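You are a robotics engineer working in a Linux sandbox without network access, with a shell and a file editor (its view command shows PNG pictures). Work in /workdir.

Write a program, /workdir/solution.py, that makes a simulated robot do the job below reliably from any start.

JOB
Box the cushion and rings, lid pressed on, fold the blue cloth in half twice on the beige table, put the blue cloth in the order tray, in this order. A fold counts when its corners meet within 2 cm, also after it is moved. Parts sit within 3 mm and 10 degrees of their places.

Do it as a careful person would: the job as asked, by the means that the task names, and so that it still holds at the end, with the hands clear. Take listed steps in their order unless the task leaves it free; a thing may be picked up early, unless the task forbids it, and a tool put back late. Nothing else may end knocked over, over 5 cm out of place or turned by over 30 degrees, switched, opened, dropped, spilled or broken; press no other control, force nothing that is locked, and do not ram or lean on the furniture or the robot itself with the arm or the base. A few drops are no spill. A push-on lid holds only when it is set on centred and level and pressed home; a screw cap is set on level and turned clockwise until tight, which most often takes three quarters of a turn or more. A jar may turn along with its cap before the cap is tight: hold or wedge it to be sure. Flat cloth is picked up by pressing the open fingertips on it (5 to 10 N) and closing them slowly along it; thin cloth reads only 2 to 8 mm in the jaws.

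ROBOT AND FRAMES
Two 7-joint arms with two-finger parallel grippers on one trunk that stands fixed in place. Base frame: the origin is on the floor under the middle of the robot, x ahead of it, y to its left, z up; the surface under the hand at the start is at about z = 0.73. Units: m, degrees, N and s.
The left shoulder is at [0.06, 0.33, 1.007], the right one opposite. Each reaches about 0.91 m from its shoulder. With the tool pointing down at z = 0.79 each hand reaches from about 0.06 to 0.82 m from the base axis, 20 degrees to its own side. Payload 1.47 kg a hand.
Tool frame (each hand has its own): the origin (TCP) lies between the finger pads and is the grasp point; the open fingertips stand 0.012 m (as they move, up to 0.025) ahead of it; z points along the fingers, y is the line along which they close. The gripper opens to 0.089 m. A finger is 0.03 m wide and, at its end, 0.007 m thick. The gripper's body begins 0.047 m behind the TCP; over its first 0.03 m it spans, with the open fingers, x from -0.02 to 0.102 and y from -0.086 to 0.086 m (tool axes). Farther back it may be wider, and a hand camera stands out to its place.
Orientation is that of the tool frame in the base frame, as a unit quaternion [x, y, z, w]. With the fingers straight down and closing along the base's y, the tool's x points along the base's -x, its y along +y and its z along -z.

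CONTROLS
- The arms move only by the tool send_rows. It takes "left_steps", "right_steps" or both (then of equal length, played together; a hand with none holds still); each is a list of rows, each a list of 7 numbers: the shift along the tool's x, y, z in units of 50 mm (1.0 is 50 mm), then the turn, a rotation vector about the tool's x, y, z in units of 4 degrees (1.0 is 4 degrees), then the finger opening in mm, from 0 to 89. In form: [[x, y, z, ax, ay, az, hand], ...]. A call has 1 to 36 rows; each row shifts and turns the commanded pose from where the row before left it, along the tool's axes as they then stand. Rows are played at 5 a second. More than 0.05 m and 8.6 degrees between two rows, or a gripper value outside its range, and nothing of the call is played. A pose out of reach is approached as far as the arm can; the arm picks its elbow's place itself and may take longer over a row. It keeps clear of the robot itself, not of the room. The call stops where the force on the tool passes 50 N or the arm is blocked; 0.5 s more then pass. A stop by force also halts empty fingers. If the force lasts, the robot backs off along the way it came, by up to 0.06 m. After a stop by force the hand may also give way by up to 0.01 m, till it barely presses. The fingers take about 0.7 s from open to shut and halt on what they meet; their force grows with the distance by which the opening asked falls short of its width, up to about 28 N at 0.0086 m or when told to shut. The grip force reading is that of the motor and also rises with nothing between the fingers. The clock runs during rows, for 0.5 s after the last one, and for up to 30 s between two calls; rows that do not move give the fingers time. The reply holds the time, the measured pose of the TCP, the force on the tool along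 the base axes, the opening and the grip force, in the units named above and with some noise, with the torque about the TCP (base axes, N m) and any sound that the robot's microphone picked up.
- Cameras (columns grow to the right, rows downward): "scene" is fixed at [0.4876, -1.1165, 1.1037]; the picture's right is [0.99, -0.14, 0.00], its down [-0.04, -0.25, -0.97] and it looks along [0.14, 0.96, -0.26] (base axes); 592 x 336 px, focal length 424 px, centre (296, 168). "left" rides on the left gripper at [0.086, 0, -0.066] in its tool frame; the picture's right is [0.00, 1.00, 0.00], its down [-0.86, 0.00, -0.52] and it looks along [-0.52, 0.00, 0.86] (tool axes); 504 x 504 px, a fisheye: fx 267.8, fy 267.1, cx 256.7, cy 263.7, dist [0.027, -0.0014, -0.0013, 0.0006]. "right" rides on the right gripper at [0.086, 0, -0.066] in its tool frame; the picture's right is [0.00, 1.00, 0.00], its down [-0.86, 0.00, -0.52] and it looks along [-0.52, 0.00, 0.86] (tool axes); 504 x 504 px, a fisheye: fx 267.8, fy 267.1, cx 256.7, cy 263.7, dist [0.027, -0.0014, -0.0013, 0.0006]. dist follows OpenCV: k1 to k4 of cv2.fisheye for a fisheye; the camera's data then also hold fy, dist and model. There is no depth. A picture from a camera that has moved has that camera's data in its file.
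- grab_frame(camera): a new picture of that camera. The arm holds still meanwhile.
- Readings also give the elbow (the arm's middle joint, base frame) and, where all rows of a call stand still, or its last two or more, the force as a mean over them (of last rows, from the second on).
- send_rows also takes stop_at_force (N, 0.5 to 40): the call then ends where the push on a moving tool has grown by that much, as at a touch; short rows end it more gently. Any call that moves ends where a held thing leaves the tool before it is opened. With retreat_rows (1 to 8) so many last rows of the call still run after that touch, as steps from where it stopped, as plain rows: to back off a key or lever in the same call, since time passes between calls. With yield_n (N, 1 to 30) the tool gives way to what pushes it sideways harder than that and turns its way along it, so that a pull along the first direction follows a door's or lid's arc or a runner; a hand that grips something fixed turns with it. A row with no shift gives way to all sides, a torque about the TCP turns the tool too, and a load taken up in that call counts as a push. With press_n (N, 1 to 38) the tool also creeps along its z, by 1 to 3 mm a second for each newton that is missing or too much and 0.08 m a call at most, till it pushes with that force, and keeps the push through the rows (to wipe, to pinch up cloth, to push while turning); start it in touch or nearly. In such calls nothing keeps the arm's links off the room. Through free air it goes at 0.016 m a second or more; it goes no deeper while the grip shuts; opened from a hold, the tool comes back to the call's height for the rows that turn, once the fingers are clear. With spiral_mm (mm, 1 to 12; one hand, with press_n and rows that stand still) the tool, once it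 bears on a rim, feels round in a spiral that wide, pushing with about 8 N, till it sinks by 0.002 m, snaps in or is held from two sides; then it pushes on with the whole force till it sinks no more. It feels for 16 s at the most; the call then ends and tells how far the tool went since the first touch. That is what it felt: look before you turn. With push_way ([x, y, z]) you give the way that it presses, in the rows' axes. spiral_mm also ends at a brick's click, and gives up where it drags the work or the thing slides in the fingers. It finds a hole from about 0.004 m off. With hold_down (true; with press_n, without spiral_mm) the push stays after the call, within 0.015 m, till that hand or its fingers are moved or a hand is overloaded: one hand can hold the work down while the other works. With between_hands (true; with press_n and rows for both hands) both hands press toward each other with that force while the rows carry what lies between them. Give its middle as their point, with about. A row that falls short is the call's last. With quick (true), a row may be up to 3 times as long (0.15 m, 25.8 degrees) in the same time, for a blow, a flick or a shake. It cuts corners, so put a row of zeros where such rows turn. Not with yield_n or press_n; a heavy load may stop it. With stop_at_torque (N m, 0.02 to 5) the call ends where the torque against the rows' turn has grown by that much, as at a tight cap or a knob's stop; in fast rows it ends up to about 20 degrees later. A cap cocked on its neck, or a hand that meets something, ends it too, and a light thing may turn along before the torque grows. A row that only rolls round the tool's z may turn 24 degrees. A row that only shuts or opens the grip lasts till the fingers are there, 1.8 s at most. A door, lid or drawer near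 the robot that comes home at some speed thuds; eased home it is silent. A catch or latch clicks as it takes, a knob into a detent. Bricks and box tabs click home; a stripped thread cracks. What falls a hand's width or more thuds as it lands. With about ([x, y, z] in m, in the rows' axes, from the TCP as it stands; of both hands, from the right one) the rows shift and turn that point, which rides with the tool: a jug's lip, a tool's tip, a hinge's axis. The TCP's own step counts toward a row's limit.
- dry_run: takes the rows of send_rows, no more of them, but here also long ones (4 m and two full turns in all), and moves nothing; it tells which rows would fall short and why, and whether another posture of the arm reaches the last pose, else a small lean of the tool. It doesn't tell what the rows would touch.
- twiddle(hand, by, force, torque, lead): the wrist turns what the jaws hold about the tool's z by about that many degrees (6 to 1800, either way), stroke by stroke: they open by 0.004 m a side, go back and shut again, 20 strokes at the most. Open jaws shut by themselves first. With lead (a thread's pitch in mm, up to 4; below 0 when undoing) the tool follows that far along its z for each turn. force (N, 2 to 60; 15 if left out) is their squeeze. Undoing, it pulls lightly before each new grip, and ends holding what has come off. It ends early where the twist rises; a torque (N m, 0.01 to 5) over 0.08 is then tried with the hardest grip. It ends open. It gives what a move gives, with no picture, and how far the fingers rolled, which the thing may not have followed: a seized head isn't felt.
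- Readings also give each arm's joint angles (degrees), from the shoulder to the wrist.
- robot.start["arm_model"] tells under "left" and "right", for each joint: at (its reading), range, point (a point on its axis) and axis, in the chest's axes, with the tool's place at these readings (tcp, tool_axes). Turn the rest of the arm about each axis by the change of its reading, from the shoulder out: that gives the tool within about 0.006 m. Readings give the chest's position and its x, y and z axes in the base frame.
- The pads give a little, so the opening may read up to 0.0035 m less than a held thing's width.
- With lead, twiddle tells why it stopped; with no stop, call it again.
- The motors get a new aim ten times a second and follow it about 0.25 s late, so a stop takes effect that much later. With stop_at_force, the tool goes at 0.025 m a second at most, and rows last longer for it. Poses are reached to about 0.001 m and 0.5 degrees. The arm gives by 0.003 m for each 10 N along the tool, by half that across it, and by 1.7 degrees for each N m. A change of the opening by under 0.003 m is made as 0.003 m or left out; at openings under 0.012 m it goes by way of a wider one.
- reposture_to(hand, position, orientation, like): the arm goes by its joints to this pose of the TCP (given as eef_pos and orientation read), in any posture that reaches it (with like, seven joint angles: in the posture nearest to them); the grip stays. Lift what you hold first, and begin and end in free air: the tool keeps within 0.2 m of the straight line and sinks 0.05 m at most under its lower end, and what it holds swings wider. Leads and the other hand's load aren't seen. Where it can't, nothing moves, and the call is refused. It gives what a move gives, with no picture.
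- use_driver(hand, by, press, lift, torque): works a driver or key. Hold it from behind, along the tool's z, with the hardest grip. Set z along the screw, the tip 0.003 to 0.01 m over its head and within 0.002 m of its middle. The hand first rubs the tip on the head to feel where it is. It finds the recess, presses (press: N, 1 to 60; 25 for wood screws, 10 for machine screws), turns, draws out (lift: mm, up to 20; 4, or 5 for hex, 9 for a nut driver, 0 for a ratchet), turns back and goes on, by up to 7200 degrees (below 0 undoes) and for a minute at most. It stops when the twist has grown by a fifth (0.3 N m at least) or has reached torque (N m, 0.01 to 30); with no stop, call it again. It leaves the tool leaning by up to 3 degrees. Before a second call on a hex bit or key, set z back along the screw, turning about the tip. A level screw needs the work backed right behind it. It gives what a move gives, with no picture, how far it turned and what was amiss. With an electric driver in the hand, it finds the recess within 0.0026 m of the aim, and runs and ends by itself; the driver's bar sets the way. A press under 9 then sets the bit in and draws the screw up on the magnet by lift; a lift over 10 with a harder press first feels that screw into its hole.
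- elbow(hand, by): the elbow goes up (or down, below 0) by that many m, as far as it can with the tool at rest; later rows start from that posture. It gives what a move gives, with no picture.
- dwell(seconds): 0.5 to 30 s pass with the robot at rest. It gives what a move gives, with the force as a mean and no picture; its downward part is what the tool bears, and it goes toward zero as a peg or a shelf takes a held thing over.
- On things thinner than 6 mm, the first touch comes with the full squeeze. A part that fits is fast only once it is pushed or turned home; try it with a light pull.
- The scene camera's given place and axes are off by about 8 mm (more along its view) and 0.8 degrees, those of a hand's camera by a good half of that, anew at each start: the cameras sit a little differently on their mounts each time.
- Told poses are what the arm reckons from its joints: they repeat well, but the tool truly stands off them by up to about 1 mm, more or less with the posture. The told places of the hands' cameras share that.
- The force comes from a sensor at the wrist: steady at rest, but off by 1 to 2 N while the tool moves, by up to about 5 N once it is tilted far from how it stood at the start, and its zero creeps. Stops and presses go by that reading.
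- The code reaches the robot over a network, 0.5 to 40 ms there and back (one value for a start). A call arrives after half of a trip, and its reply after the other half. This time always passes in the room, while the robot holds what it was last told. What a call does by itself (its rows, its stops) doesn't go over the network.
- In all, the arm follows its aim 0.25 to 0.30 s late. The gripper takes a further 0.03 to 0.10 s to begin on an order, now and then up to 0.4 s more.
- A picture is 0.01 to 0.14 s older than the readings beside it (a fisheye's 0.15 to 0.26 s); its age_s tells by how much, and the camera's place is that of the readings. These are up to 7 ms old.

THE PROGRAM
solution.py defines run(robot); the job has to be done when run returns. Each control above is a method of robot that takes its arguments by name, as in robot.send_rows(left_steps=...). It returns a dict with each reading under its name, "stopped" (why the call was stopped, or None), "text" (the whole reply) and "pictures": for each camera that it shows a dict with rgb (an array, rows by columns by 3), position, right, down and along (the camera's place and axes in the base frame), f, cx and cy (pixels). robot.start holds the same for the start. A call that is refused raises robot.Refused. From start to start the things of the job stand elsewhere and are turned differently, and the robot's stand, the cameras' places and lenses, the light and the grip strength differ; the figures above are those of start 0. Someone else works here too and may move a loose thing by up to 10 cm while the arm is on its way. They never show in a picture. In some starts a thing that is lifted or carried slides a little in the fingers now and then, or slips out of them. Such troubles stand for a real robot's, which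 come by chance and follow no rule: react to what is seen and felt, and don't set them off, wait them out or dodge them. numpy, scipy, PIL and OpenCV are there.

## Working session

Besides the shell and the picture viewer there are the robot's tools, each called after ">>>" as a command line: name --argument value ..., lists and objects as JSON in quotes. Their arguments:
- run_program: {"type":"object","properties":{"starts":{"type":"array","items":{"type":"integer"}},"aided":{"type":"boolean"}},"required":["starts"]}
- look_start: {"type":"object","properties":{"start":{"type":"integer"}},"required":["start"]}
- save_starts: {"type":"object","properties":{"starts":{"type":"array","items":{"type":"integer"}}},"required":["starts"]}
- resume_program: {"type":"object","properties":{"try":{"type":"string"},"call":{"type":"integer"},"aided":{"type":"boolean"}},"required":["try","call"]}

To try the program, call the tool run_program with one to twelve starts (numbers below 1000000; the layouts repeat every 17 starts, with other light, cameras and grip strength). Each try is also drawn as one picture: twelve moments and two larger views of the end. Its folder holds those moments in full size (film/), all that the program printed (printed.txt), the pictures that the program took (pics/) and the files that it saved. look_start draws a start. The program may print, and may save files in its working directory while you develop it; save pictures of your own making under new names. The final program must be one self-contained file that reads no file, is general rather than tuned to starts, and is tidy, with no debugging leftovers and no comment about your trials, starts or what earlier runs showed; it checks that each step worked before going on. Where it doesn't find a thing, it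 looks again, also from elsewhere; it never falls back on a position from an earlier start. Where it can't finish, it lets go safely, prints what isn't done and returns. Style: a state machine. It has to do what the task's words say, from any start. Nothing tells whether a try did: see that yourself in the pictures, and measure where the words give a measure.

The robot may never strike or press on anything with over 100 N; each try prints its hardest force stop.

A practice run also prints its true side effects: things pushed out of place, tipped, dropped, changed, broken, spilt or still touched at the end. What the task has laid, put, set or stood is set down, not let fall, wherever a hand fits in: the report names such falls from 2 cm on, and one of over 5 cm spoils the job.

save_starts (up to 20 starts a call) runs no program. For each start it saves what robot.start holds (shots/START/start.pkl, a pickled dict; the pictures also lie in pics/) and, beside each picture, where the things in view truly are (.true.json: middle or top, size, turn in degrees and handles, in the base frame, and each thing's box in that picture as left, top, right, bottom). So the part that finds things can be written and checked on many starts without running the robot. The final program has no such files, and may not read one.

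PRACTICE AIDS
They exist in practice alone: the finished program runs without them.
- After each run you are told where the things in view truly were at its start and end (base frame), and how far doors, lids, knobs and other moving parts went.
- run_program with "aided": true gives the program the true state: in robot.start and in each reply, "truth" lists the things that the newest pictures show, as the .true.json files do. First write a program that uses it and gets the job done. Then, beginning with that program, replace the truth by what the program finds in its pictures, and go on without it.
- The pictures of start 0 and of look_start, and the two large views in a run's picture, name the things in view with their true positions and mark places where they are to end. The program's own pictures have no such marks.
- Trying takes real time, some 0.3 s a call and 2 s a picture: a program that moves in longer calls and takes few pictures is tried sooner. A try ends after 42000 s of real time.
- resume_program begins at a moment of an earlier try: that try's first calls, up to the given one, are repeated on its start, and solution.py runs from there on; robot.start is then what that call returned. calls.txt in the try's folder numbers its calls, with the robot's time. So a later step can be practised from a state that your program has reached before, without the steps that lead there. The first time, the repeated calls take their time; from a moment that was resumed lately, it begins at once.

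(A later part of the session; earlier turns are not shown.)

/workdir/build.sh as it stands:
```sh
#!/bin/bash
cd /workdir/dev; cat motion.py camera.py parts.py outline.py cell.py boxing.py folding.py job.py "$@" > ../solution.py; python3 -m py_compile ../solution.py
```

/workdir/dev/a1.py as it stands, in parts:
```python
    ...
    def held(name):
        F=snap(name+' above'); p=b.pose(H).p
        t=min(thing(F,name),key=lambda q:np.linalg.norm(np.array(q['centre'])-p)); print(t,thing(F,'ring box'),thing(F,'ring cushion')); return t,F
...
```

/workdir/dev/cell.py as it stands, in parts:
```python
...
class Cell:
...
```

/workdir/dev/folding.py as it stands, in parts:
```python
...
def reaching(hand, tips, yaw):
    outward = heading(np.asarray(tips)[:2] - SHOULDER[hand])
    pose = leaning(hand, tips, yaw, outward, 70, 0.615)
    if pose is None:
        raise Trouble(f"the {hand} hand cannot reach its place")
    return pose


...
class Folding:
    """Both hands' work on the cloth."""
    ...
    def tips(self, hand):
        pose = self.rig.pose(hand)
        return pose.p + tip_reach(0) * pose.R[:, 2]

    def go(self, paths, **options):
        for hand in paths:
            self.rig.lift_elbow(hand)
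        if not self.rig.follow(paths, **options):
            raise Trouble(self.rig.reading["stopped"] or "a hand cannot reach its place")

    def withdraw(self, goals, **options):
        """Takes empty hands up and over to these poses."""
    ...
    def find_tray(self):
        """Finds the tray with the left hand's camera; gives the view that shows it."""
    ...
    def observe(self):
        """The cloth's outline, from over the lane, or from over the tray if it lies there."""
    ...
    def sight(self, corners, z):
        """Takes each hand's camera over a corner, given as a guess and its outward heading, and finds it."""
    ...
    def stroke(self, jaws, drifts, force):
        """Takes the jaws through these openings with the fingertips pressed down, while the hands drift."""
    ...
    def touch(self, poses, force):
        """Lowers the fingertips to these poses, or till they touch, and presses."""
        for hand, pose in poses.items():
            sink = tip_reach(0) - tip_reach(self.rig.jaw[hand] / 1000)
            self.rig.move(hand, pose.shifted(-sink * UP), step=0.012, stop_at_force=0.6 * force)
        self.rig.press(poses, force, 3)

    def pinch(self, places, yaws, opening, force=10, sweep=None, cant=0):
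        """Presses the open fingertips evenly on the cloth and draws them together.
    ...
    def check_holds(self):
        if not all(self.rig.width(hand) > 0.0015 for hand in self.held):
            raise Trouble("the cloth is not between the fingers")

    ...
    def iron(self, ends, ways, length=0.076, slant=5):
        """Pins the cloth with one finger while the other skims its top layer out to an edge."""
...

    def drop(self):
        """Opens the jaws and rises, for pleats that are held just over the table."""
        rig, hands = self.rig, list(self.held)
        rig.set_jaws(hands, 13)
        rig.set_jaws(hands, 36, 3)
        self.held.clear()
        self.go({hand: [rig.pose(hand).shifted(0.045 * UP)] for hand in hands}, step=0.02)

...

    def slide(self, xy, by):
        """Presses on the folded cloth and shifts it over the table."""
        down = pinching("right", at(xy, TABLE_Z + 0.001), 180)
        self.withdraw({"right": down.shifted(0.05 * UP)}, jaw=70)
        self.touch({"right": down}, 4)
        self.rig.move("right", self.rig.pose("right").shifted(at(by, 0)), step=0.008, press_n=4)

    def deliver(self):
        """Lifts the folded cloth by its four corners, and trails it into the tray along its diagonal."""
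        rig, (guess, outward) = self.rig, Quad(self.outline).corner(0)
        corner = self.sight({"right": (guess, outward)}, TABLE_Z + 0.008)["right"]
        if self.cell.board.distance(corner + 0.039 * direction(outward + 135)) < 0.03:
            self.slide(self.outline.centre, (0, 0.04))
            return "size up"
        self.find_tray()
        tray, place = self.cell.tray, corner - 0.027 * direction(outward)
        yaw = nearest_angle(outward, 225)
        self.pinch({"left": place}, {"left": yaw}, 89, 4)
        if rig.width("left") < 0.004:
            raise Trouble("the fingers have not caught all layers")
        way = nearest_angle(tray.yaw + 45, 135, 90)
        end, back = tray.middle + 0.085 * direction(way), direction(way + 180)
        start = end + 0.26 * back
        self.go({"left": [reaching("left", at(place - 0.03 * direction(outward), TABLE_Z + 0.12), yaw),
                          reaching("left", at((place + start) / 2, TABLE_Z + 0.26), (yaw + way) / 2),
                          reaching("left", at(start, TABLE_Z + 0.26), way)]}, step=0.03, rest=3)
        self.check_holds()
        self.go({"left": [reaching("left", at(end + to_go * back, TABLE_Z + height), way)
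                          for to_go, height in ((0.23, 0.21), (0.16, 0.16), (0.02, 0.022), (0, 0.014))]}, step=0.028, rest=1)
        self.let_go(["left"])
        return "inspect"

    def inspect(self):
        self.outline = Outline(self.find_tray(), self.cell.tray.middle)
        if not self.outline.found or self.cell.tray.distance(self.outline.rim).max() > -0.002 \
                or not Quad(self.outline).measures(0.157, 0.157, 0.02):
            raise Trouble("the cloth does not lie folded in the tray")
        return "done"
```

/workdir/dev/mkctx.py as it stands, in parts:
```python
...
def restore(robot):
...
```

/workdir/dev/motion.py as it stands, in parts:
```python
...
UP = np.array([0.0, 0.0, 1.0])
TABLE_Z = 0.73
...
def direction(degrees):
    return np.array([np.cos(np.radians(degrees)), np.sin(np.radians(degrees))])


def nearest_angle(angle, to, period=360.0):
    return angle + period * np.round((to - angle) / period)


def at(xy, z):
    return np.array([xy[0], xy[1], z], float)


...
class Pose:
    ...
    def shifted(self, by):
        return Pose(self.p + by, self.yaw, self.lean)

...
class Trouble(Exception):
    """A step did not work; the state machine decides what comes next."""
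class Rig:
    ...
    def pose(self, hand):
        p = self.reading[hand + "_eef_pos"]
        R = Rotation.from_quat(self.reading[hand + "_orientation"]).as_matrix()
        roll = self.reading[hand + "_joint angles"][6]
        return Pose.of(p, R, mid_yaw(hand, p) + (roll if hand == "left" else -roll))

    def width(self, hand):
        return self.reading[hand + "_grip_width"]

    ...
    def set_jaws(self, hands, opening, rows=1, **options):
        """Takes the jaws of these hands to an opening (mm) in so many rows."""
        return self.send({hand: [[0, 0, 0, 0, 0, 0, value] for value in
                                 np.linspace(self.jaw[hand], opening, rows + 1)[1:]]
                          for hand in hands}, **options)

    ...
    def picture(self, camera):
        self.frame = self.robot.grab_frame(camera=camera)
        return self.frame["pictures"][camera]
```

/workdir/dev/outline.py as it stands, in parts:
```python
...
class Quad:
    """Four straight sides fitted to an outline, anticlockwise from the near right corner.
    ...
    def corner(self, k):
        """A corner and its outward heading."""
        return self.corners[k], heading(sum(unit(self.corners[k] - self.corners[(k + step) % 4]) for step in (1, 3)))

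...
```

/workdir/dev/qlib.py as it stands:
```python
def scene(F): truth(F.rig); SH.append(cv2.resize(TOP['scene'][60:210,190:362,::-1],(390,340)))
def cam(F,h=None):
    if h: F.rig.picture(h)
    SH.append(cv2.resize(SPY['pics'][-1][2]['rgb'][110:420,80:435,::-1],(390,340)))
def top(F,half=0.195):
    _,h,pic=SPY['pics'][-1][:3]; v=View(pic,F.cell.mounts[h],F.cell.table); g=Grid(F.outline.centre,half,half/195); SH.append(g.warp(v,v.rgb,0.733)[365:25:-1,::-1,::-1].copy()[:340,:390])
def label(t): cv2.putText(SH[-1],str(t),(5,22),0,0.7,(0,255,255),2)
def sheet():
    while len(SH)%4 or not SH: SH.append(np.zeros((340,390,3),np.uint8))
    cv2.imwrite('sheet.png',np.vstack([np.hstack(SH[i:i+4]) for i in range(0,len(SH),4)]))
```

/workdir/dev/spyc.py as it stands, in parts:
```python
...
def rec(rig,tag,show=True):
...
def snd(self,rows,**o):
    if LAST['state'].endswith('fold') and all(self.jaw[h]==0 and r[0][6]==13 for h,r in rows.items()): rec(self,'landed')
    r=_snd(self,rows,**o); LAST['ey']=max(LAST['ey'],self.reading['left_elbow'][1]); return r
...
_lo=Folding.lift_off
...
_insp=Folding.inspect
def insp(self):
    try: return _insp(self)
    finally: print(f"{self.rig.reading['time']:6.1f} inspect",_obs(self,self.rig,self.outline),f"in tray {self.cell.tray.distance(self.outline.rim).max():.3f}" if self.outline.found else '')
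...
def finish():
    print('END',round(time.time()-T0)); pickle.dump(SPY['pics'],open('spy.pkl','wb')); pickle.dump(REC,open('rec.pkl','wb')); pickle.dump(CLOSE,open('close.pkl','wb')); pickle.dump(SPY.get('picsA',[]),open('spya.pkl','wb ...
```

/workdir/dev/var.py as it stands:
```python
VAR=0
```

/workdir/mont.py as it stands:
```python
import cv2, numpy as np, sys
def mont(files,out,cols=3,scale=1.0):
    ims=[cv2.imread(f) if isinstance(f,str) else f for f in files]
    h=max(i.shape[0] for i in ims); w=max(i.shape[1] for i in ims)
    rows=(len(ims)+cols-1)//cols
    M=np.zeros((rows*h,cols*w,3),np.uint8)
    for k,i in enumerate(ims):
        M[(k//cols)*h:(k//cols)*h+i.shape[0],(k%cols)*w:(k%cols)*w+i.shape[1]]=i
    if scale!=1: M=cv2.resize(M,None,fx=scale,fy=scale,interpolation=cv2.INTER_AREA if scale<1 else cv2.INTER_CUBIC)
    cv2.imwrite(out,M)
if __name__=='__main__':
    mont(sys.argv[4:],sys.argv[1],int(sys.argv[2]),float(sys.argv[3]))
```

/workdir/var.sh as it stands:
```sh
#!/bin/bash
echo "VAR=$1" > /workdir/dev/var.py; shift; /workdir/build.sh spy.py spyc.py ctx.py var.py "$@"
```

```bash
cd /workdir && grep -v CTX runs/054*/log.txt
```

```text
lane [0.33  0.131] tray [0.381 0.445] [0.116 0.115] 80.0
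 317.2 observe top1 cover 1.05 true [307, 305, 306, 304] quad [297, 304, 313, 309] flaw 7
 360.9 observe top2 cover 1.06 true [312, 309, 308, 304] quad [302, 307, 313, 305] flaw 8
left mount [-0.7 -4.3 -0.7] [ 0.05 -0.02 -0.01]
 377.1 sight left -2,-2
 377.1 sight right -2,1
 392.2 pinch l 1.9mm 25N r 2.4mm 25N
 396.2 sight left 3,-1
 396.2 sight right -5,0
 398.8   first_ landed   36,0,10 56,-7,9 slid -7,0 4,1
 414.0   first_ stroked  0,-1,12 -8,-14,-7 slid -4,5 6,-1
 418.6   first_ ironed   1,-1,12 -8,-16,4 slid -6,6 5,-1
 423.9 observe top3 cover 0.55 true [12, 296, 18, 311] quad [158, 317, 156, 312] flaw 8
 432.3 sight left -7,0 1,16
 432.3 sight right -1,-1 -2,0
 452.2   second pinched  0,-1,12 -4,285,18 3,287,26 slid 1,2
 452.2 pinch l 10.5mm 24N
 458.3   second landed   -4,0,9 3,49,31 11,48,35 slid 1,1
 470.2   second stroked  -6,1,6 0,5,12 -1,10,12 slid 1,0
 473.9   second ironed   -6,1,5 0,5,11 -1,10,10 slid 1,0 XY 10 3D 14
 482.4   second stroked  -6,0,5 -1,2,10 -3,9,9 slid 2,1
 486.2   second ironed   -6,0,5 -1,2,10 -3,9,9 slid 2,1 XY 9 3D 13
 490.2 observe top4 cover 0.29 true [8, 7, 7, 13] quad [161, 160, 162, 157] flaw 8
 497.1 sight right -6,-1 0,-1 -3,-10 -5,-3
 504.6   delive before   -6,0,5 -1,2,10 -3,9,9 XY 9 3D 13
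 530.6   delive pinched  4,-3,14 5,-2,14 3,-1,23 XY 5 3D 23
 530.6 pinch l 6.5mm 9N
 539.4   delive laid     -5,-1,13 -2,-3,12 0,-1,23 XY 5 3D 23
 545.2   delive stroked  -3,3,14 -2,2,15 -3,2,25 XY 4 3D 25
 549.3   delive let_go   -3,4,14 -2,2,15 -3,3,24 XY 5 3D 24
 554.2 inspect top5 cover 0.22 true [15, 2, 9, 24] quad [143, 157, 135, 129] flaw 18 in tray -0.016
TROUBLE the cloth does not lie folded in the tray
END 653
```

View /workdir/runs/054_start3/sheet.png

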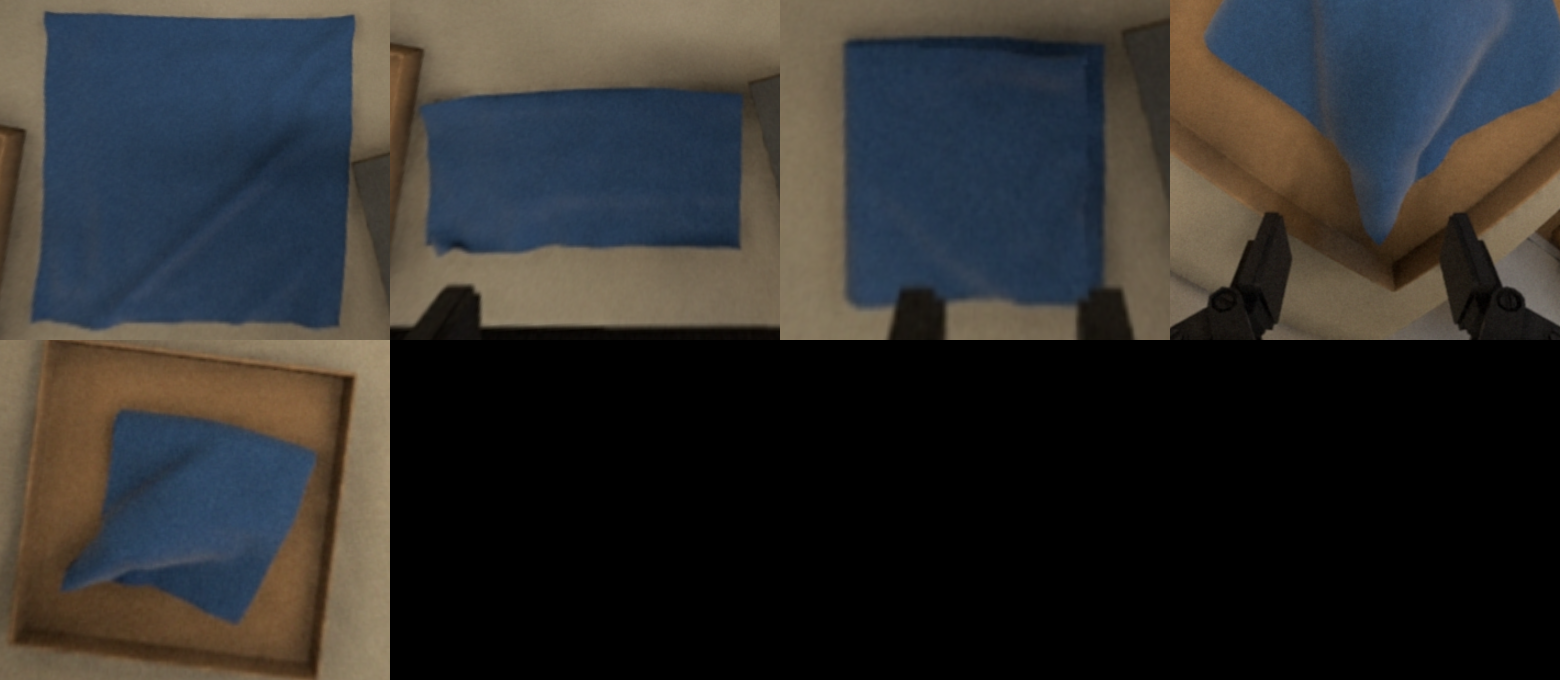

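```bash
cd /workdir
awk '$2>500 && $2<541' runs/054_start3/calls.txt | tr '\n' ';' | sed 's/ s send_rows//g'; cat > dev/q11.py <<'E'
def run(robot):
    job=restore(robot); F=job.folding; rig=F.rig
    rig.jaw['left']=0.0; F.held={'left':0}; LAST['state']='deliver'; rec(rig,'before')
    def pics(t,h='left'):
        rig.picture(h); SH.append(cv2.resize(SPY['pics'][-1][2]['rgb'][130:400,100:410,::-1],(390,340))); SH[-1]=cv2.convertScaleAbs(SH[-1],alpha=1.6); label(t); rec(rig,t)
    try:
        way=rig.pose('left').yaw; end=F.tips('left')[:2]; corner=end+0.027*direction(way)
        pics('laid'); rig.set_jaws(['left'],13); rig.set_jaws(['left'],50,3); F.held.clear(); pics('open')
        F.go({'left':[rig.pose('left').shifted(0.05*UP)]},step=0.02,rest=1); pics('risen')
        for inset,op in((0.085,80),(0.055,70),(0.03,50)):
            down=reaching('left',at(corner-inset*direction(way),TABLE_Z+0.005),way)
            F.go({'left':[down.shifted(0.05*UP)]},jaw=13); F.touch({'left':down},4); pics(f'press {inset}')
            F.stroke(np.linspace(13,op,8)[1:],{'left':(0,0)},3); _lo(F,['left']); pics(f'stroked {inset}')
        try: F.inspect()
        finally: top(F,0.15)
    except Trouble as e: print('TROUBLE',e)
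    finally: sheet(); finish()
E
./var.sh 0 qlib.py q11.py
```

```text
311 504.6;312 504.6 s grab_frame;313 504.7 s grab_frame;314 508.5;315 511.2;316 512.4;317 513.7;318 529.5;319 530.6;320 530.6 s grab_frame;321 535.4;322 539.4;323 539.4 s grab_frame;324 540.7;
```

>>> resume_program --try "054_start3" --call 323 --aided true

```text
start 3: the program ran to its end; ended at 583 s after 48 calls; force stops 0; side effects: none; picture: runs/055_start3/film.png
truly, at the start (base frame, m): ring box middle [0.292, -0.216, 0.747], turned 126.0 degrees; ring cushion middle [0.439, -0.122, 0.751], turned -162.0 degrees; copper ring middle [0.392, -0.191, 0.75], turned 118.0 degrees; copper ring middle [0.266, -0.353, 0.741], turned -18.0 degrees; copper ring middle [0.324, -0.357, 0.741], turned 132.0 degrees; ring box lid middle [0.292, -0.05, 0.754], turned -125.0 degrees; blue cloth middle [0.431, 0.129, 0.746], its own corners [[0.494, 0.043, 0.731], [0.43, 0.132, 0.731], [0.338, 0.237, 0.731], [0.498, 0.132, 0.731]], 28% lying open; beige table top [0.596, 0.152, 0.73], turned 90.0 degrees; order tray top [0.382, 0.446, 0.734], turned -100.0 degrees; grey work board middle [0.377, -0.156, 0.737], turned -75.0 degrees
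truly, at the end (base frame, m): ring box middle [0.619, -0.266, 0.738], turned 180.0 degrees; ring box lid middle [0.619, -0.266, 0.762], turned 180.0 degrees; blue cloth middle [0.353, 0.428, 0.742], its own corners [[0.276, 0.501, 0.753], [0.28, 0.503, 0.752], [0.287, 0.505, 0.753], [0.274, 0.487, 0.739]], 24% lying open; beige table top [0.596, 0.152, 0.73], turned 90.0 degrees; order tray top [0.382, 0.446, 0.734], turned -100.0 degrees; order tray middle [0.382, 0.446, 0.744], turned -100.0 degrees; grey work board middle [0.377, -0.156, 0.737], turned -75.0 degrees
```

```bash
cd /workdir && grep -v CTX runs/055*/log.txt
```

```text
lane [0.33  0.131] tray [0.381 0.445] [0.116 0.115] 80.0
 539.4   delive before   -3,2,1 2,3,-12 2,2,11 XY 5 3D 23
 539.4   delive laid     -3,2,1 2,3,-12 2,2,11 XY 5 3D 23
 542.1   delive open     -3,0,-1 0,-3,-15 1,1,9 XY 4 3D 24
 543.5   delive risen    -3,0,-1 0,-3,-14 1,1,9 XY 4 3D 23
 548.3   delive press 0.085 -6,-3,1 -11,-6,-16 6,-1,5 XY 18 3D 27
 554.7   delive stroked 0.085 -6,-2,1 -10,-10,-15 11,-1,4 XY 23 3D 30
 559.4   delive press 0.055 -4,-1,1 -12,-8,-11 12,0,-3 XY 25 3D 27
 566.0   delive stroked 0.055 -6,-1,1 -9,-13,-12 8,1,1 XY 22 3D 26
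 571.3   delive press 0.03 -6,0,2 -10,-13,-9 7,2,-3 XY 23 3D 23
 578.5   delive stroked 0.03 -4,-2,1 -6,-16,-13 7,2,1 XY 22 3D 26
 583.5 inspect top1 cover 0.26 true [20, 5, 7, 26] quad [141, 160, 155, 147] flaw 6 in tray 0.002
TROUBLE the cloth does not lie folded in the tray
END 518
```

View /workdir/runs/055_start3/sheet.png

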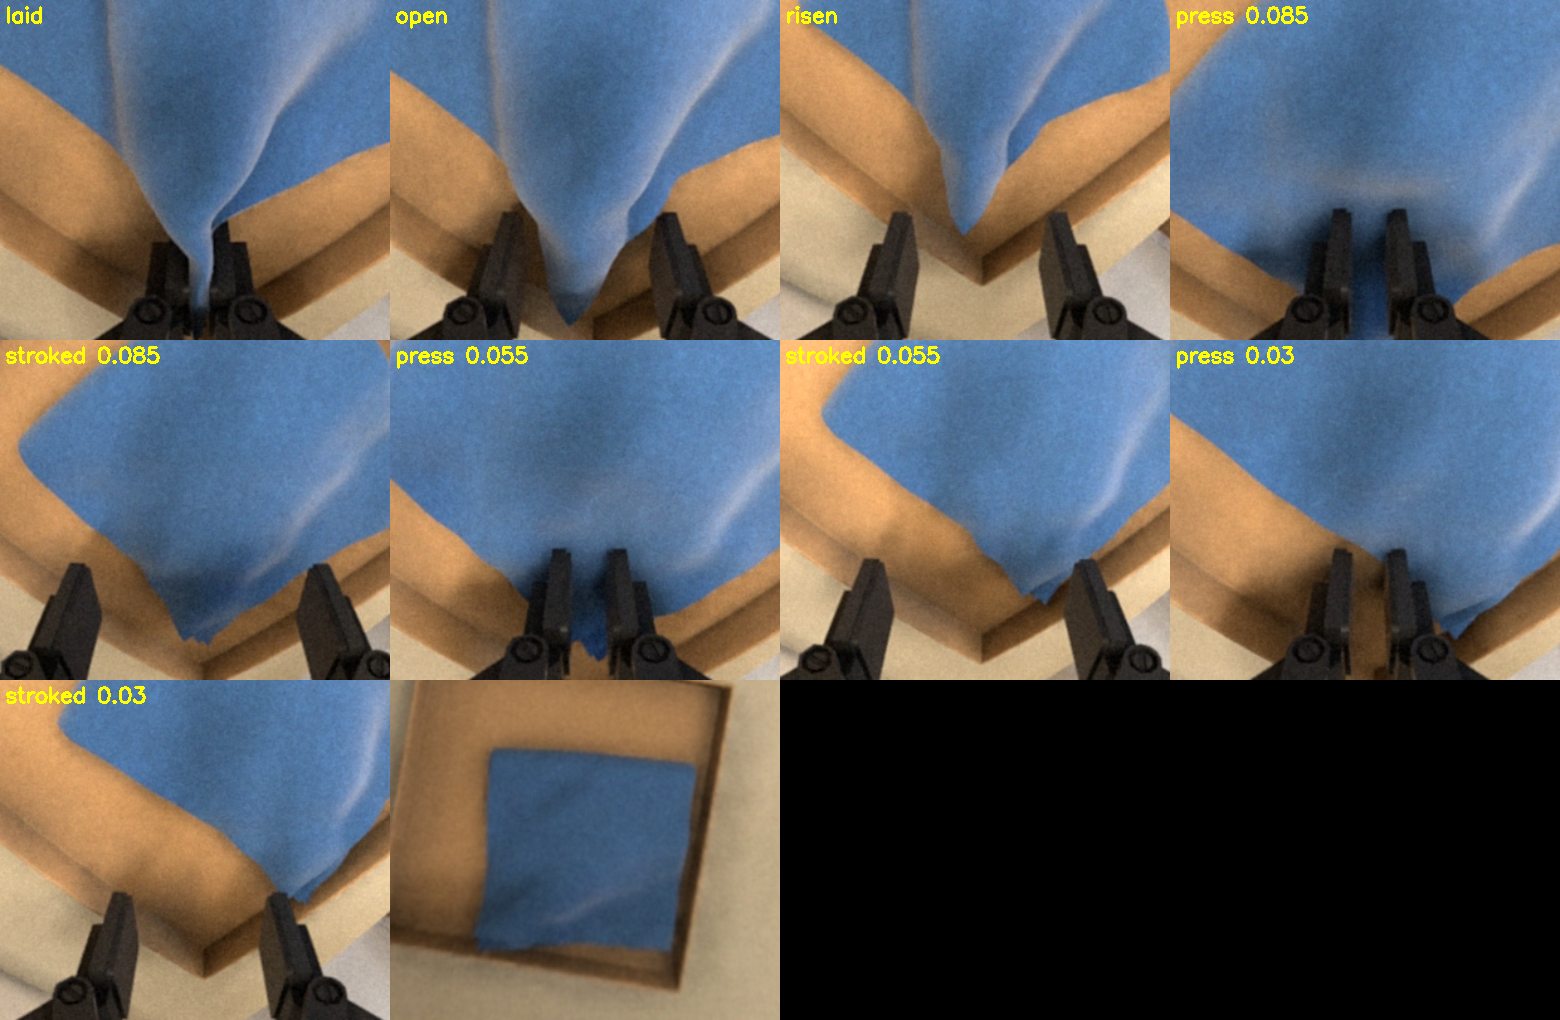

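```bash
cd /workdir
python3 - <<'E'
s=open('dev/folding.py').read()
a=s.index('    def slide('); b=s.index('    def inspect(')
s=s[:a]+'''    def deliver(self):
        """Lifts the folded cloth by its closed corner, and trails it into the tray along its diagonal."""
        rig, (corner, outward) = self.rig, Quad(self.outline).corner(2)
        self.find_tray()
        tray, place = self.cell.tray, corner - self.INSET3 * direction(outward)
        yaw = nearest_angle(outward, 45)
        self.pinch({"left": place}, {"left": yaw}, 89, 4)
        if rig.width("left") < 0.004:
            raise Trouble("the fingers have not caught all layers")
        way = nearest_angle(tray.yaw + 45, 135, 90)
        end, back = tray.middle + 0.085 * direction(way), direction(way + 180)
        start = end + 0.26 * back
        self.go({"left": [reaching("left", at(place - 0.03 * direction(outward), TABLE_Z + 0.12), yaw),
                          reaching("left", at((place + start) / 2, TABLE_Z + 0.26), (yaw + way) / 2),
                          reaching("left", at(start, TABLE_Z + 0.26), way)]}, step=0.03, rest=3)
        self.check_holds()
        self.go({"left": [reaching("left", at(end + to_go * back, TABLE_Z + height), way)
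                          for to_go, height in ((0.23, 0.21), (0.16, 0.16), (0.02, 0.022), (0, 0.012))]}, step=0.028, rest=1)
        self.drop(60)
        return "inspect"

    INSET3 = 0.027

'''+s[b:]
s=s.replace("def drop(self):","def drop(self, opening=36):").replace("rig.set_jaws(hands, 36, 3)","rig.set_jaws(hands, opening, 3)")
open('dev/folding.py','w').write(s)
s=open('dev/spyc.py').read()
s=s.replace("if LAST['state'].endswith('fold') and all(","if LAST['state'].endswith(('fold','deliver')) and all(")
s=s.replace("    try: return _insp(self)","    try:\n        LAST['state']='deliver'; rec(self.rig,'final'); LAST['state']=''\n        return _insp(self)")
open('dev/spyc.py','w').write(s)
E
cat > dev/q12.py <<'E'
_ch=Folding.check_holds
def ch(self): cam(self,'left'); SH[-1]=cv2.convertScaleAbs(SH[-1],alpha=1.5); scene(self); rec(self.rig,'held'); _ch(self)
Folding.check_holds=ch
def run(robot):
    job=restore(robot); F=job.folding; rig=F.rig
    try:
        F.outline=F.observe(); top(F,0.12); F.deliver()
        cam(F,'left')
        try: F.inspect()
        finally: top(F,0.15)
    except Trouble as e: print('TROUBLE',e)
    finally: sheet(); finish()
E
./var.sh 0 qlib.py q12.py
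```

```text
(no output)
```

>>> resume_program --try "054_start3" --call 311 --aided true

```text
start 3: the program ran to its end; ended at 548 s after 31 calls; force stops 0; side effects: none; picture: runs/056_start3/film.png
truly, at the start (base frame, m): ring box middle [0.292, -0.216, 0.747], turned 126.0 degrees; ring cushion middle [0.439, -0.122, 0.751], turned -162.0 degrees; copper ring middle [0.392, -0.191, 0.75], turned 118.0 degrees; copper ring middle [0.266, -0.353, 0.741], turned -18.0 degrees; copper ring middle [0.324, -0.357, 0.741], turned 132.0 degrees; ring box lid middle [0.292, -0.05, 0.754], turned -125.0 degrees; blue cloth middle [0.431, 0.129, 0.746], its own corners [[0.494, 0.043, 0.731], [0.43, 0.132, 0.731], [0.338, 0.237, 0.731], [0.498, 0.132, 0.731]], 28% lying open; beige table top [0.596, 0.152, 0.73], turned 90.0 degrees; order tray top [0.382, 0.446, 0.734], turned -100.0 degrees; grey work board middle [0.377, -0.156, 0.737], turned -75.0 degrees
truly, at the end (base frame, m): ring box middle [0.619, -0.266, 0.738], turned 180.0 degrees; ring box lid middle [0.619, -0.266, 0.762], turned 180.0 degrees; blue cloth middle [0.379, 0.451, 0.743], its own corners [[0.465, 0.378, 0.742], [0.451, 0.379, 0.745], [0.441, 0.373, 0.743], [0.452, 0.38, 0.738]], 24% lying open; beige table top [0.596, 0.152, 0.73], turned 90.0 degrees; order tray top [0.382, 0.446, 0.734], turned -100.0 degrees; order tray middle [0.382, 0.446, 0.744], turned -100.0 degrees; grey work board middle [0.377, -0.156, 0.737], turned -75.0 degrees
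```

```bash
cd /workdir && grep -v CTX runs/056*/log.txt
```

```text
lane [0.33  0.131] tray [0.381 0.445] [0.116 0.115] 80.0
 508.9 observe top1 cover 0.29 true [8, 7, 7, 13] quad [161, 160, 164, 157] flaw 5
 511.9   delive before   -6,0,5 -1,2,10 -3,9,9 XY 9 3D 13
 531.8   delive held     -5,-1,3 -1,2,7 -5,9,7 XY 10 3D 12
 531.8   delive pinched  -5,-1,3 -1,2,7 -5,9,7 XY 10 3D 12
 531.8 pinch l 7.6mm 11N
 536.4   delive held     24,-7,7 16,-11,16 16,-25,25 XY 30 3D 39
 540.4   delive landed   14,-1,4 -1,-1,7 -9,-7,5 XY 24 3D 24
 544.3   delive final    13,-2,4 -1,-1,7 -11,-7,5 XY 25 3D 25
 547.6 inspect top2 cover 0.26 true [14, 14, 12, 14] quad [173, 161, 130, 151] flaw 12 in tray -0.025
TROUBLE the cloth does not lie folded in the tray
END 420
```

View /workdir/runs/056_start3/sheet.png

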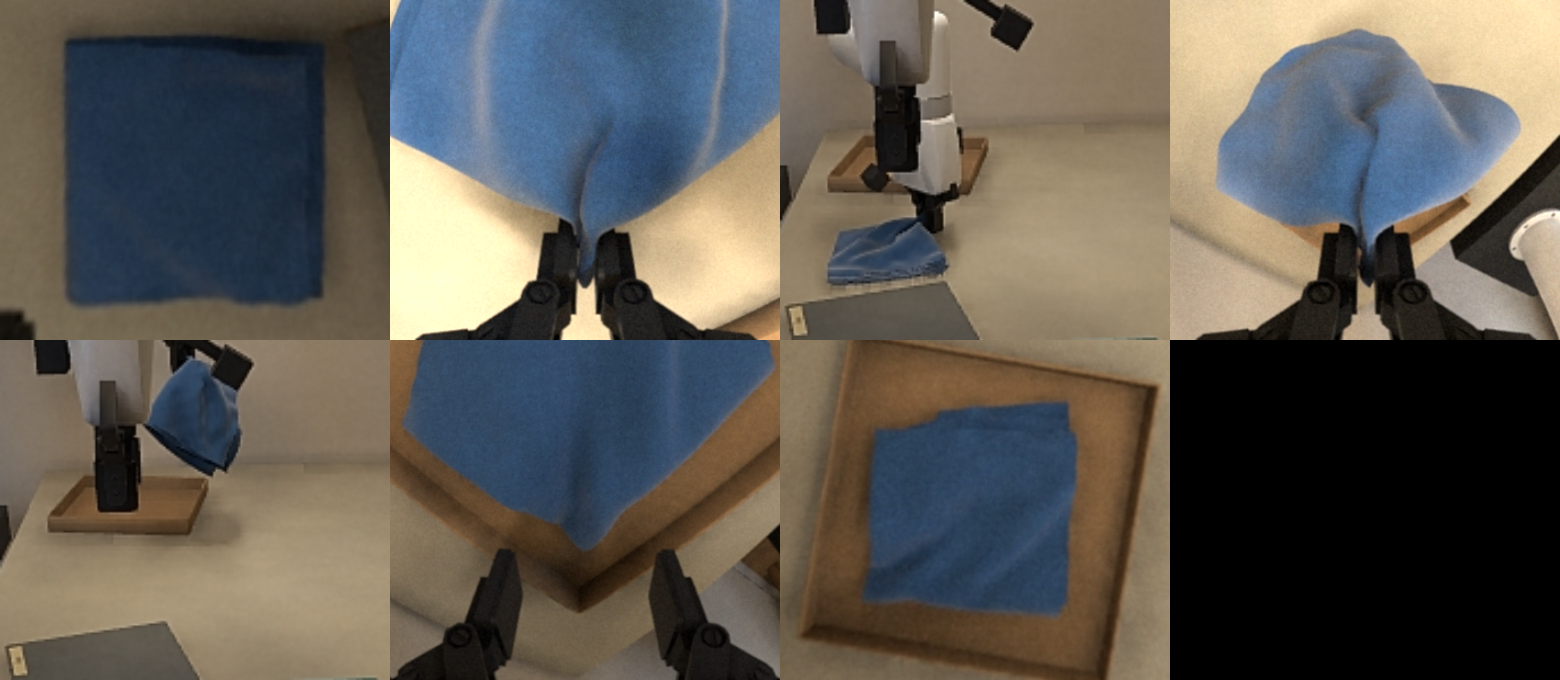

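```bash
cd /workdir
cat > dev/q13.py <<'E'
def run(robot):
    job=restore(robot); self=F=job.folding; rig=F.rig
    def pics(t,h='left'):
        rig.picture(h); SH.append(cv2.resize(SPY['pics'][-1][2]['rgb'][130:400,100:410,::-1],(390,340))); SH[-1]=cv2.convertScaleAbs(SH[-1],alpha=1.5); label(t); rec(rig,t)
    try:
        F.outline=F.observe(); LAST['state']='deliver'
        guess,outward=Quad(F.outline).corner(0); corner=F.sight({'right':(guess,outward)},TABLE_Z+0.008)['right']
        F.withdraw({'right':Cell.PARK['right']}); tray=F.cell.tray; way=nearest_angle(tray.yaw+45,135,90); back=direction(way+180)
        if VAR==0:
            ins=0.015; place=corner-ins*direction(outward); yaw=nearest_angle(outward,225); last=way
            F.pinch({'left':place},{'left':yaw},68,4); end=tray.middle-(0.107-ins)*back
        else:
            op=50; place=corner-(op/2000-0.005)*direction(outward); yaw=nearest_angle(outward-90,135); last=yaw+way-nearest_angle(outward+180,45)
            F.pinch({'left':place},{'left':yaw},op,8,sweep=outward+180,cant=6); end=tray.middle-(0.105-0.045)*back; place=F.tips('left')[:2]
        pics('pinched'); start=end+0.26*back
        F.go({"left": [reaching("left", at(place - 0.04 * direction(outward), TABLE_Z + 0.09), yaw),reaching("left", at(place - 0.1 * direction(outward), TABLE_Z + 0.22), yaw),
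                          reaching("left", at(start, TABLE_Z + 0.26), last)]}, step=0.03, rest=3); pics('hanging'); scene(F)
        F.go({"left": [reaching("left", at(end + to_go * back, TABLE_Z + height), last)
                          for to_go, height in ((0.23, 0.21), (0.16, 0.16), (0.02, 0.03), (0, 0.012+0.008*VAR))]}, step=0.028, rest=1)
        pics('laid'); F.drop(40); pics('dropped')
        tip=tray.middle-0.105*back
        if VAR==0:
            down=reaching('left',at(tip+0.012*back,TABLE_Z+0.005),way)
            F.go({'left':[down.shifted(0.06*UP)]},jaw=0); F.touch({'left':down},4); pics('pressed'); _lo(F,['left']); pics('off')
        else:
            F.iron({'left':tip},{'left':way}); pics('ironed')
        try: F.inspect()
        finally: top(F,0.15)
    except Trouble as e: print('TROUBLE',e)
    finally: sheet(); finish()
E
./var.sh 1 qlib.py q13.py
```

```text
(no output)
```

>>> resume_program --try "054_start3" --call 311 --aided true

```text
start 3: the program ran to its end; ended at 566 s after 48 calls; force stops 0; side effects: none; picture: runs/057_start3/film.png
truly, at the start (base frame, m): ring box middle [0.292, -0.216, 0.747], turned 126.0 degrees; ring cushion middle [0.439, -0.122, 0.751], turned -162.0 degrees; copper ring middle [0.392, -0.191, 0.75], turned 118.0 degrees; copper ring middle [0.266, -0.353, 0.741], turned -18.0 degrees; copper ring middle [0.324, -0.357, 0.741], turned 132.0 degrees; ring box lid middle [0.292, -0.05, 0.754], turned -125.0 degrees; blue cloth middle [0.431, 0.129, 0.746], its own corners [[0.494, 0.043, 0.731], [0.43, 0.132, 0.731], [0.338, 0.237, 0.731], [0.498, 0.132, 0.731]], 28% lying open; beige table top [0.596, 0.152, 0.73], turned 90.0 degrees; order tray top [0.382, 0.446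, 0.734], turned -100.0 degrees; grey work board middle [0.377, -0.156, 0.737], turned -75.0 degrees
truly, at the end (base frame, m): ring box middle [0.619, -0.266, 0.738], turned 180.0 degrees; ring box lid middle [0.619, -0.266, 0.762], turned 180.0 degrees; blue cloth middle [0.381, 0.448, 0.742], its own corners [[0.325, 0.529, 0.741], [0.319, 0.534, 0.736], [0.306, 0.534, 0.736], [0.362, 0.525, 0.742]], 25% lying open; beige table top [0.596, 0.152, 0.73], turned 90.0 degrees; order tray top [0.382, 0.446, 0.734], turned -100.0 degrees; order tray middle [0.382, 0.446, 0.744], turned -100.0 degrees; grey work board middle [0.377, -0.156, 0.737], turned -75.0 degrees
```

```bash
cd /workdir && grep -v CTX runs/057*/log.txt; ./var.sh 0 qlib.py q13.py
```

```text
lane [0.33  0.131] tray [0.381 0.445] [0.116 0.115] 80.0
 508.9 observe top1 cover 0.29 true [8, 7, 7, 13] quad [161, 160, 164, 157] flaw 5
 515.9 sight right -7,0 -1,0 -4,-9 -6,-2
 524.2   delive before   -6,0,5 -1,2,10 -3,9,9 XY 9 3D 13
 536.9   delive pinched  -5,4,10 -3,3,19 -4,5,20 XY 6 3D 21
 536.9 pinch l 4.9mm 4N
 536.9   delive pinched  -5,4,10 -3,3,19 -4,5,20 XY 6 3D 21
 542.0   delive hanging  -5,-3,11 -6,-2,20 -10,-3,21 XY 10 3D 23
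 545.8   delive laid     -5,-3,11 -6,-2,19 -9,-3,21 XY 9 3D 23
 545.8   delive landed   -5,-3,11 -6,-2,19 -9,-3,21 XY 9 3D 23
 549.9   delive dropped  -16,12,-2 -21,20,-7 -34,20,-7 XY 39 3D 40
 561.4   delive ironed   -37,4,-1 -43,9,-6 -56,9,-6 XY 57 3D 57
 561.4   delive ironed   -37,4,-1 -43,9,-6 -56,9,-6 XY 57 3D 57
 561.4   delive final    -37,4,-1 -43,9,-6 -56,9,-6 XY 57 3D 57
 565.5 inspect top2 cover 0.26 true [37, 9, 13, 57] quad [150, 136, 169, 155] flaw 9 in tray -0.027
TROUBLE the cloth does not lie folded in the tray
END 133
```

>>> resume_program --try "054_start3" --call 311 --aided true

```text
start 3: the program ran to its end; ended at 571 s after 48 calls; force stops 0; side effects: none; picture: runs/058_start3/film.png
truly, at the start (base frame, m): ring box middle [0.292, -0.216, 0.747], turned 126.0 degrees; ring cushion middle [0.439, -0.122, 0.751], turned -162.0 degrees; copper ring middle [0.392, -0.191, 0.75], turned 118.0 degrees; copper ring middle [0.266, -0.353, 0.741], turned -18.0 degrees; copper ring middle [0.324, -0.357, 0.741], turned 132.0 degrees; ring box lid middle [0.292, -0.05, 0.754], turned -125.0 degrees; blue cloth middle [0.431, 0.129, 0.746], its own corners [[0.494, 0.043, 0.731], [0.43, 0.132, 0.731], [0.338, 0.237, 0.731], [0.498, 0.132, 0.731]], 28% lying open; beige table top [0.596, 0.152, 0.73], turned 90.0 degrees; order tray top [0.382, 0.446, 0.734], turned -100.0 degrees; grey work board middle [0.377, -0.156, 0.737], turned -75.0 degrees
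truly, at the end (base frame, m): ring box middle [0.619, -0.266, 0.738], turned 180.0 degrees; ring box lid middle [0.619, -0.266, 0.762], turned 180.0 degrees; blue cloth middle [0.388, 0.442, 0.74], its own corners [[0.321, 0.529, 0.738], [0.324, 0.518, 0.741], [0.33, 0.528, 0.743], [0.317, 0.523, 0.735]], 25% lying open; beige table top [0.596, 0.152, 0.73], turned 90.0 degrees; order tray top [0.382, 0.446, 0.734], turned -100.0 degrees; order tray middle [0.382, 0.446, 0.744], turned -100.0 degrees; grey work board middle [0.377, -0.156, 0.737], turned -75.0 degrees
```

```bash
cd /workdir && grep -v CTX runs/058*/log.txt; rm -f v/a.png; python3 mont.py v/a.png 1 0.85 runs/057*/sheet.png runs/058*/sheet.png
```

```text
lane [0.33  0.131] tray [0.381 0.445] [0.116 0.115] 80.0
 508.9 observe top1 cover 0.29 true [8, 7, 7, 13] quad [161, 160, 165, 157] flaw 5
 515.9 sight right -5,-1 1,-1 -2,-10 -4,-3
 524.2   delive before   -6,0,5 -1,2,10 -3,9,9 XY 9 3D 13
 544.2   delive pinched  -2,1,14 6,6,19 -1,2,30 XY 9 3D 30
 544.2 pinch l 4.1mm 4N
 544.2   delive pinched  -2,1,14 6,6,19 -1,2,30 XY 9 3D 30
 549.6   delive hanging  2,-4,13 7,-13,17 3,-5,26 XY 15 3D 27
 554.2   delive laid     4,1,16 9,-8,19 5,0,29 XY 12 3D 29
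 554.2   delive landed   4,1,16 9,-8,19 5,0,29 XY 12 3D 29
 558.1   delive dropped  2,1,12 12,-4,17 12,4,23 XY 13 3D 26
 563.2   delive pressed  5,6,1 8,-6,1 13,5,2 XY 14 3D 14
 564.2   delive landed   4,6,3 7,-5,6 13,5,8 XY 14 3D 16
 566.5   delive off      4,6,3 7,-5,6 13,5,8 XY 14 3D 16
 566.5   delive final    4,6,3 7,-5,6 13,5,8 XY 14 3D 16
 571.4 inspect top2 cover 0.26 true [8, 12, 12, 16] quad [155, 158, 149, 145] flaw 5 in tray -0.029
END 141
```

View /workdir/v/a.png

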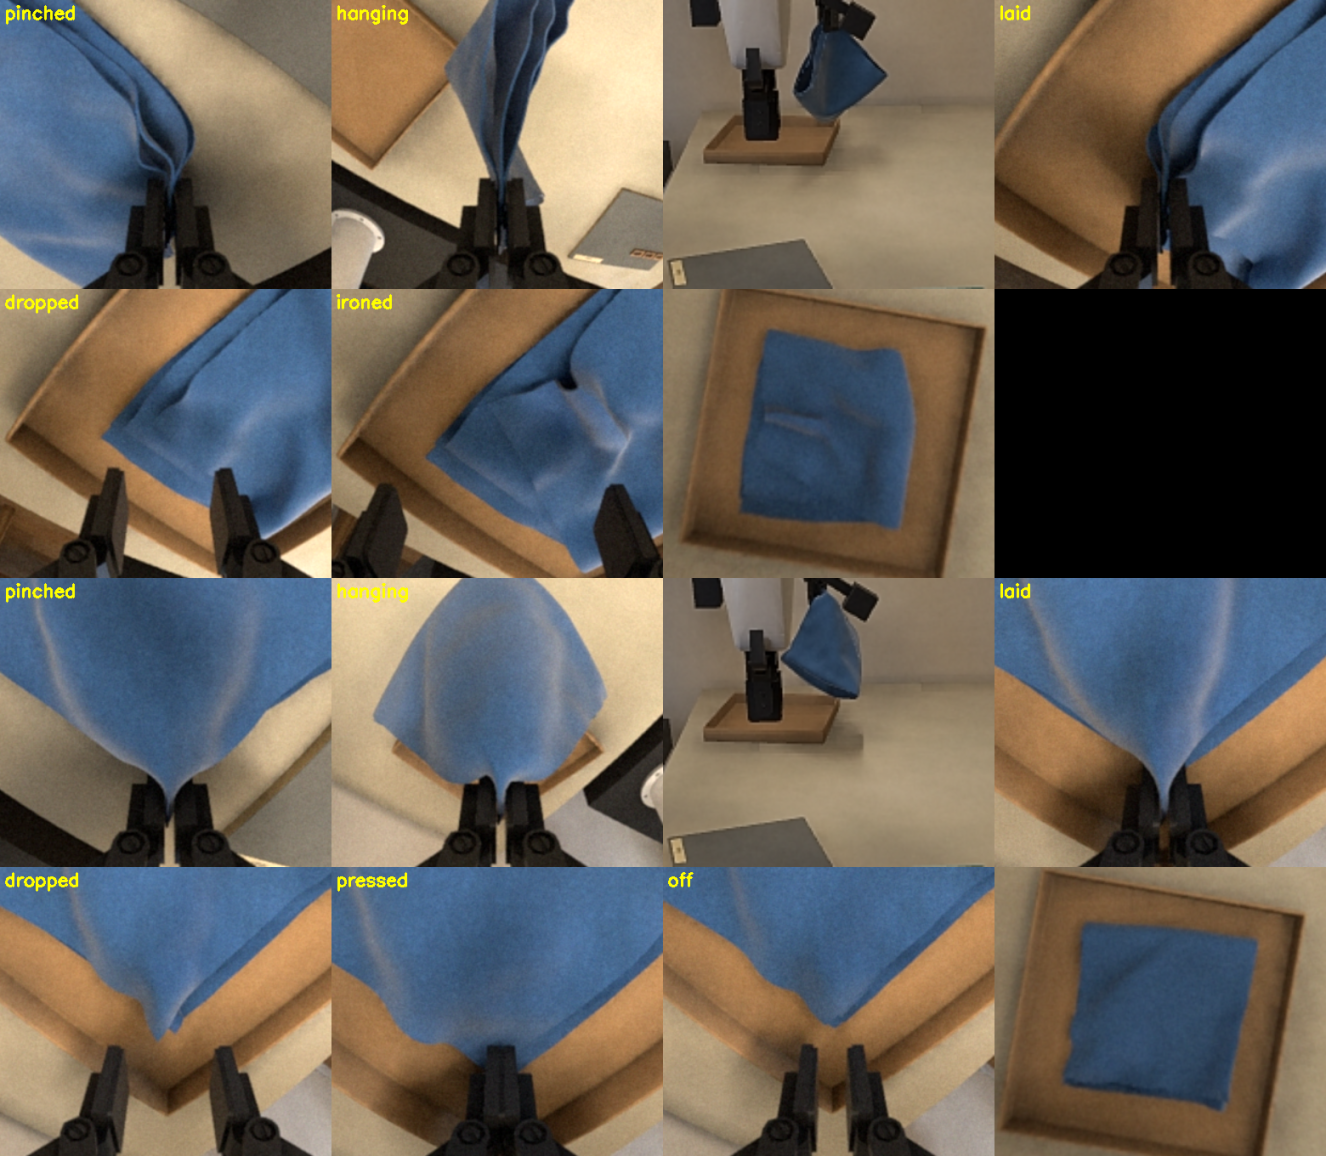

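```bash
cd /workdir
python3 - <<'E'
s=open('dev/q13.py').read()
s=s.replace("last=yaw+way-nearest_angle(outward+180,45)","last=yaw+way-nearest_angle(outward,225)")
s=s.replace("end=tray.middle-(0.105-0.045)*back","end=tray.middle-(0.105-0.04)*back")
s=s.replace("ins=0.015;","ins=0.024;").replace("{'left':yaw},68,4)","{'left':yaw},86,4)")
s=s.replace("(0, 0.012+0.008*VAR)","(0, 0.012)")
open('dev/q13.py','w').write(s)
E
./var.sh 1 qlib.py q13.py
```

```text
(no output)
```

>>> resume_program --try "054_start3" --call 311 --aided true

```text
start 3: the program ran to its end; ended at 571 s after 48 calls; force stops 0; side effects: none; picture: runs/059_start3/film.png
truly, at the start (base frame, m): ring box middle [0.292, -0.216, 0.747], turned 126.0 degrees; ring cushion middle [0.439, -0.122, 0.751], turned -162.0 degrees; copper ring middle [0.392, -0.191, 0.75], turned 118.0 degrees; copper ring middle [0.266, -0.353, 0.741], turned -18.0 degrees; copper ring middle [0.324, -0.357, 0.741], turned 132.0 degrees; ring box lid middle [0.292, -0.05, 0.754], turned -125.0 degrees; blue cloth middle [0.431, 0.129, 0.746], its own corners [[0.494, 0.043, 0.731], [0.43, 0.132, 0.731], [0.338, 0.237, 0.731], [0.498, 0.132, 0.731]], 28% lying open; beige table top [0.596, 0.152, 0.73], turned 90.0 degrees; order tray top [0.382, 0.446, 0.734], turned -100.0 degrees; grey work board middle [0.377, -0.156, 0.737], turned -75.0 degrees
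truly, at the end (base frame, m): ring box middle [0.619, -0.266, 0.738], turned 180.0 degrees; ring box lid middle [0.619, -0.266, 0.762], turned 180.0 degrees; blue cloth middle [0.376, 0.439, 0.739], its own corners [[0.325, 0.53, 0.75], [0.324, 0.528, 0.756], [0.331, 0.532, 0.756], [0.324, 0.517, 0.739]], 26% lying open; beige table top [0.596, 0.152, 0.73], turned 90.0 degrees; order tray top [0.382, 0.446, 0.734], turned -100.0 degrees; order tray middle [0.382, 0.446, 0.744], turned -100.0 degrees; grey work board middle [0.377, -0.156, 0.737], turned -75.0 degrees
```

```bash
cd /workdir && grep -v CTX runs/059*/log.txt; ./var.sh 0 qlib.py q13.py
```

```text
lane [0.33  0.131] tray [0.381 0.445] [0.116 0.115] 80.0
 508.9 observe top1 cover 0.29 true [8, 7, 7, 13] quad [160, 160, 165, 157] flaw 5
 515.9 sight right -6,0 0,0 -3,-9 -5,-2
 524.3   delive before   -6,0,5 -1,2,10 -3,9,9 XY 9 3D 13
 536.8   delive pinched  -7,5,13 -6,5,20 -7,7,21 XY 10 3D 23
 536.8 pinch l 4.3mm 25N
 536.8   delive pinched  -7,5,13 -6,5,20 -7,7,21 XY 10 3D 23
 542.2   delive hanging  7,5,12 4,1,19 7,2,20 XY 9 3D 21
 546.2   delive laid     8,6,12 5,2,19 7,3,20 XY 10 3D 21
 546.2   delive landed   8,6,12 5,2,19 7,3,20 XY 10 3D 21
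 551.7   delive dropped  0,9,17 1,2,25 7,4,28 XY 9 3D 29
 566.8   delive ironed   1,13,11 0,11,17 7,15,17 XY 17 3D 24
 566.8   delive ironed   1,13,11 0,11,17 7,15,17 XY 17 3D 24
 566.8   delive final    1,13,11 0,11,17 7,15,17 XY 17 3D 24
 571.0 inspect top2 cover 0.27 true [17, 6, 8, 24] quad [152, 156, 159, 158] flaw 6 in tray -0.017
END 146
```

>>> resume_program --try "054_start3" --call 311 --aided true

```text
start 3: the program ran to its end; ended at 570 s after 48 calls; force stops 0; side effects: none; picture: runs/060_start3/film.png
truly, at the start (base frame, m): ring box middle [0.292, -0.216, 0.747], turned 126.0 degrees; ring cushion middle [0.439, -0.122, 0.751], turned -162.0 degrees; copper ring middle [0.392, -0.191, 0.75], turned 118.0 degrees; copper ring middle [0.266, -0.353, 0.741], turned -18.0 degrees; copper ring middle [0.324, -0.357, 0.741], turned 132.0 degrees; ring box lid middle [0.292, -0.05, 0.754], turned -125.0 degrees; blue cloth middle [0.431, 0.129, 0.746], its own corners [[0.494, 0.043, 0.731], [0.43, 0.132, 0.731], [0.338, 0.237, 0.731], [0.498, 0.132, 0.731]], 28% lying open; beige table top [0.596, 0.152, 0.73], turned 90.0 degrees; order tray top [0.382, 0.446, 0.734], turned -100.0 degrees; grey work board middle [0.377, -0.156, 0.737], turned -75.0 degrees
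truly, at the end (base frame, m): ring box middle [0.619, -0.266, 0.738], turned 180.0 degrees; ring box lid middle [0.619, -0.266, 0.762], turned 180.0 degrees; blue cloth middle [0.368, 0.434, 0.745], its own corners [[0.324, 0.532, 0.735], [0.322, 0.53, 0.736], [0.327, 0.533, 0.739], [0.317, 0.512, 0.735]], 20% lying open; beige table top [0.596, 0.152, 0.73], turned 90.0 degrees; order tray top [0.382, 0.446, 0.734], turned -100.0 degrees; order tray middle [0.382, 0.446, 0.744], turned -100.0 degrees; grey work board middle [0.377, -0.156, 0.737], turned -75.0 degrees
```

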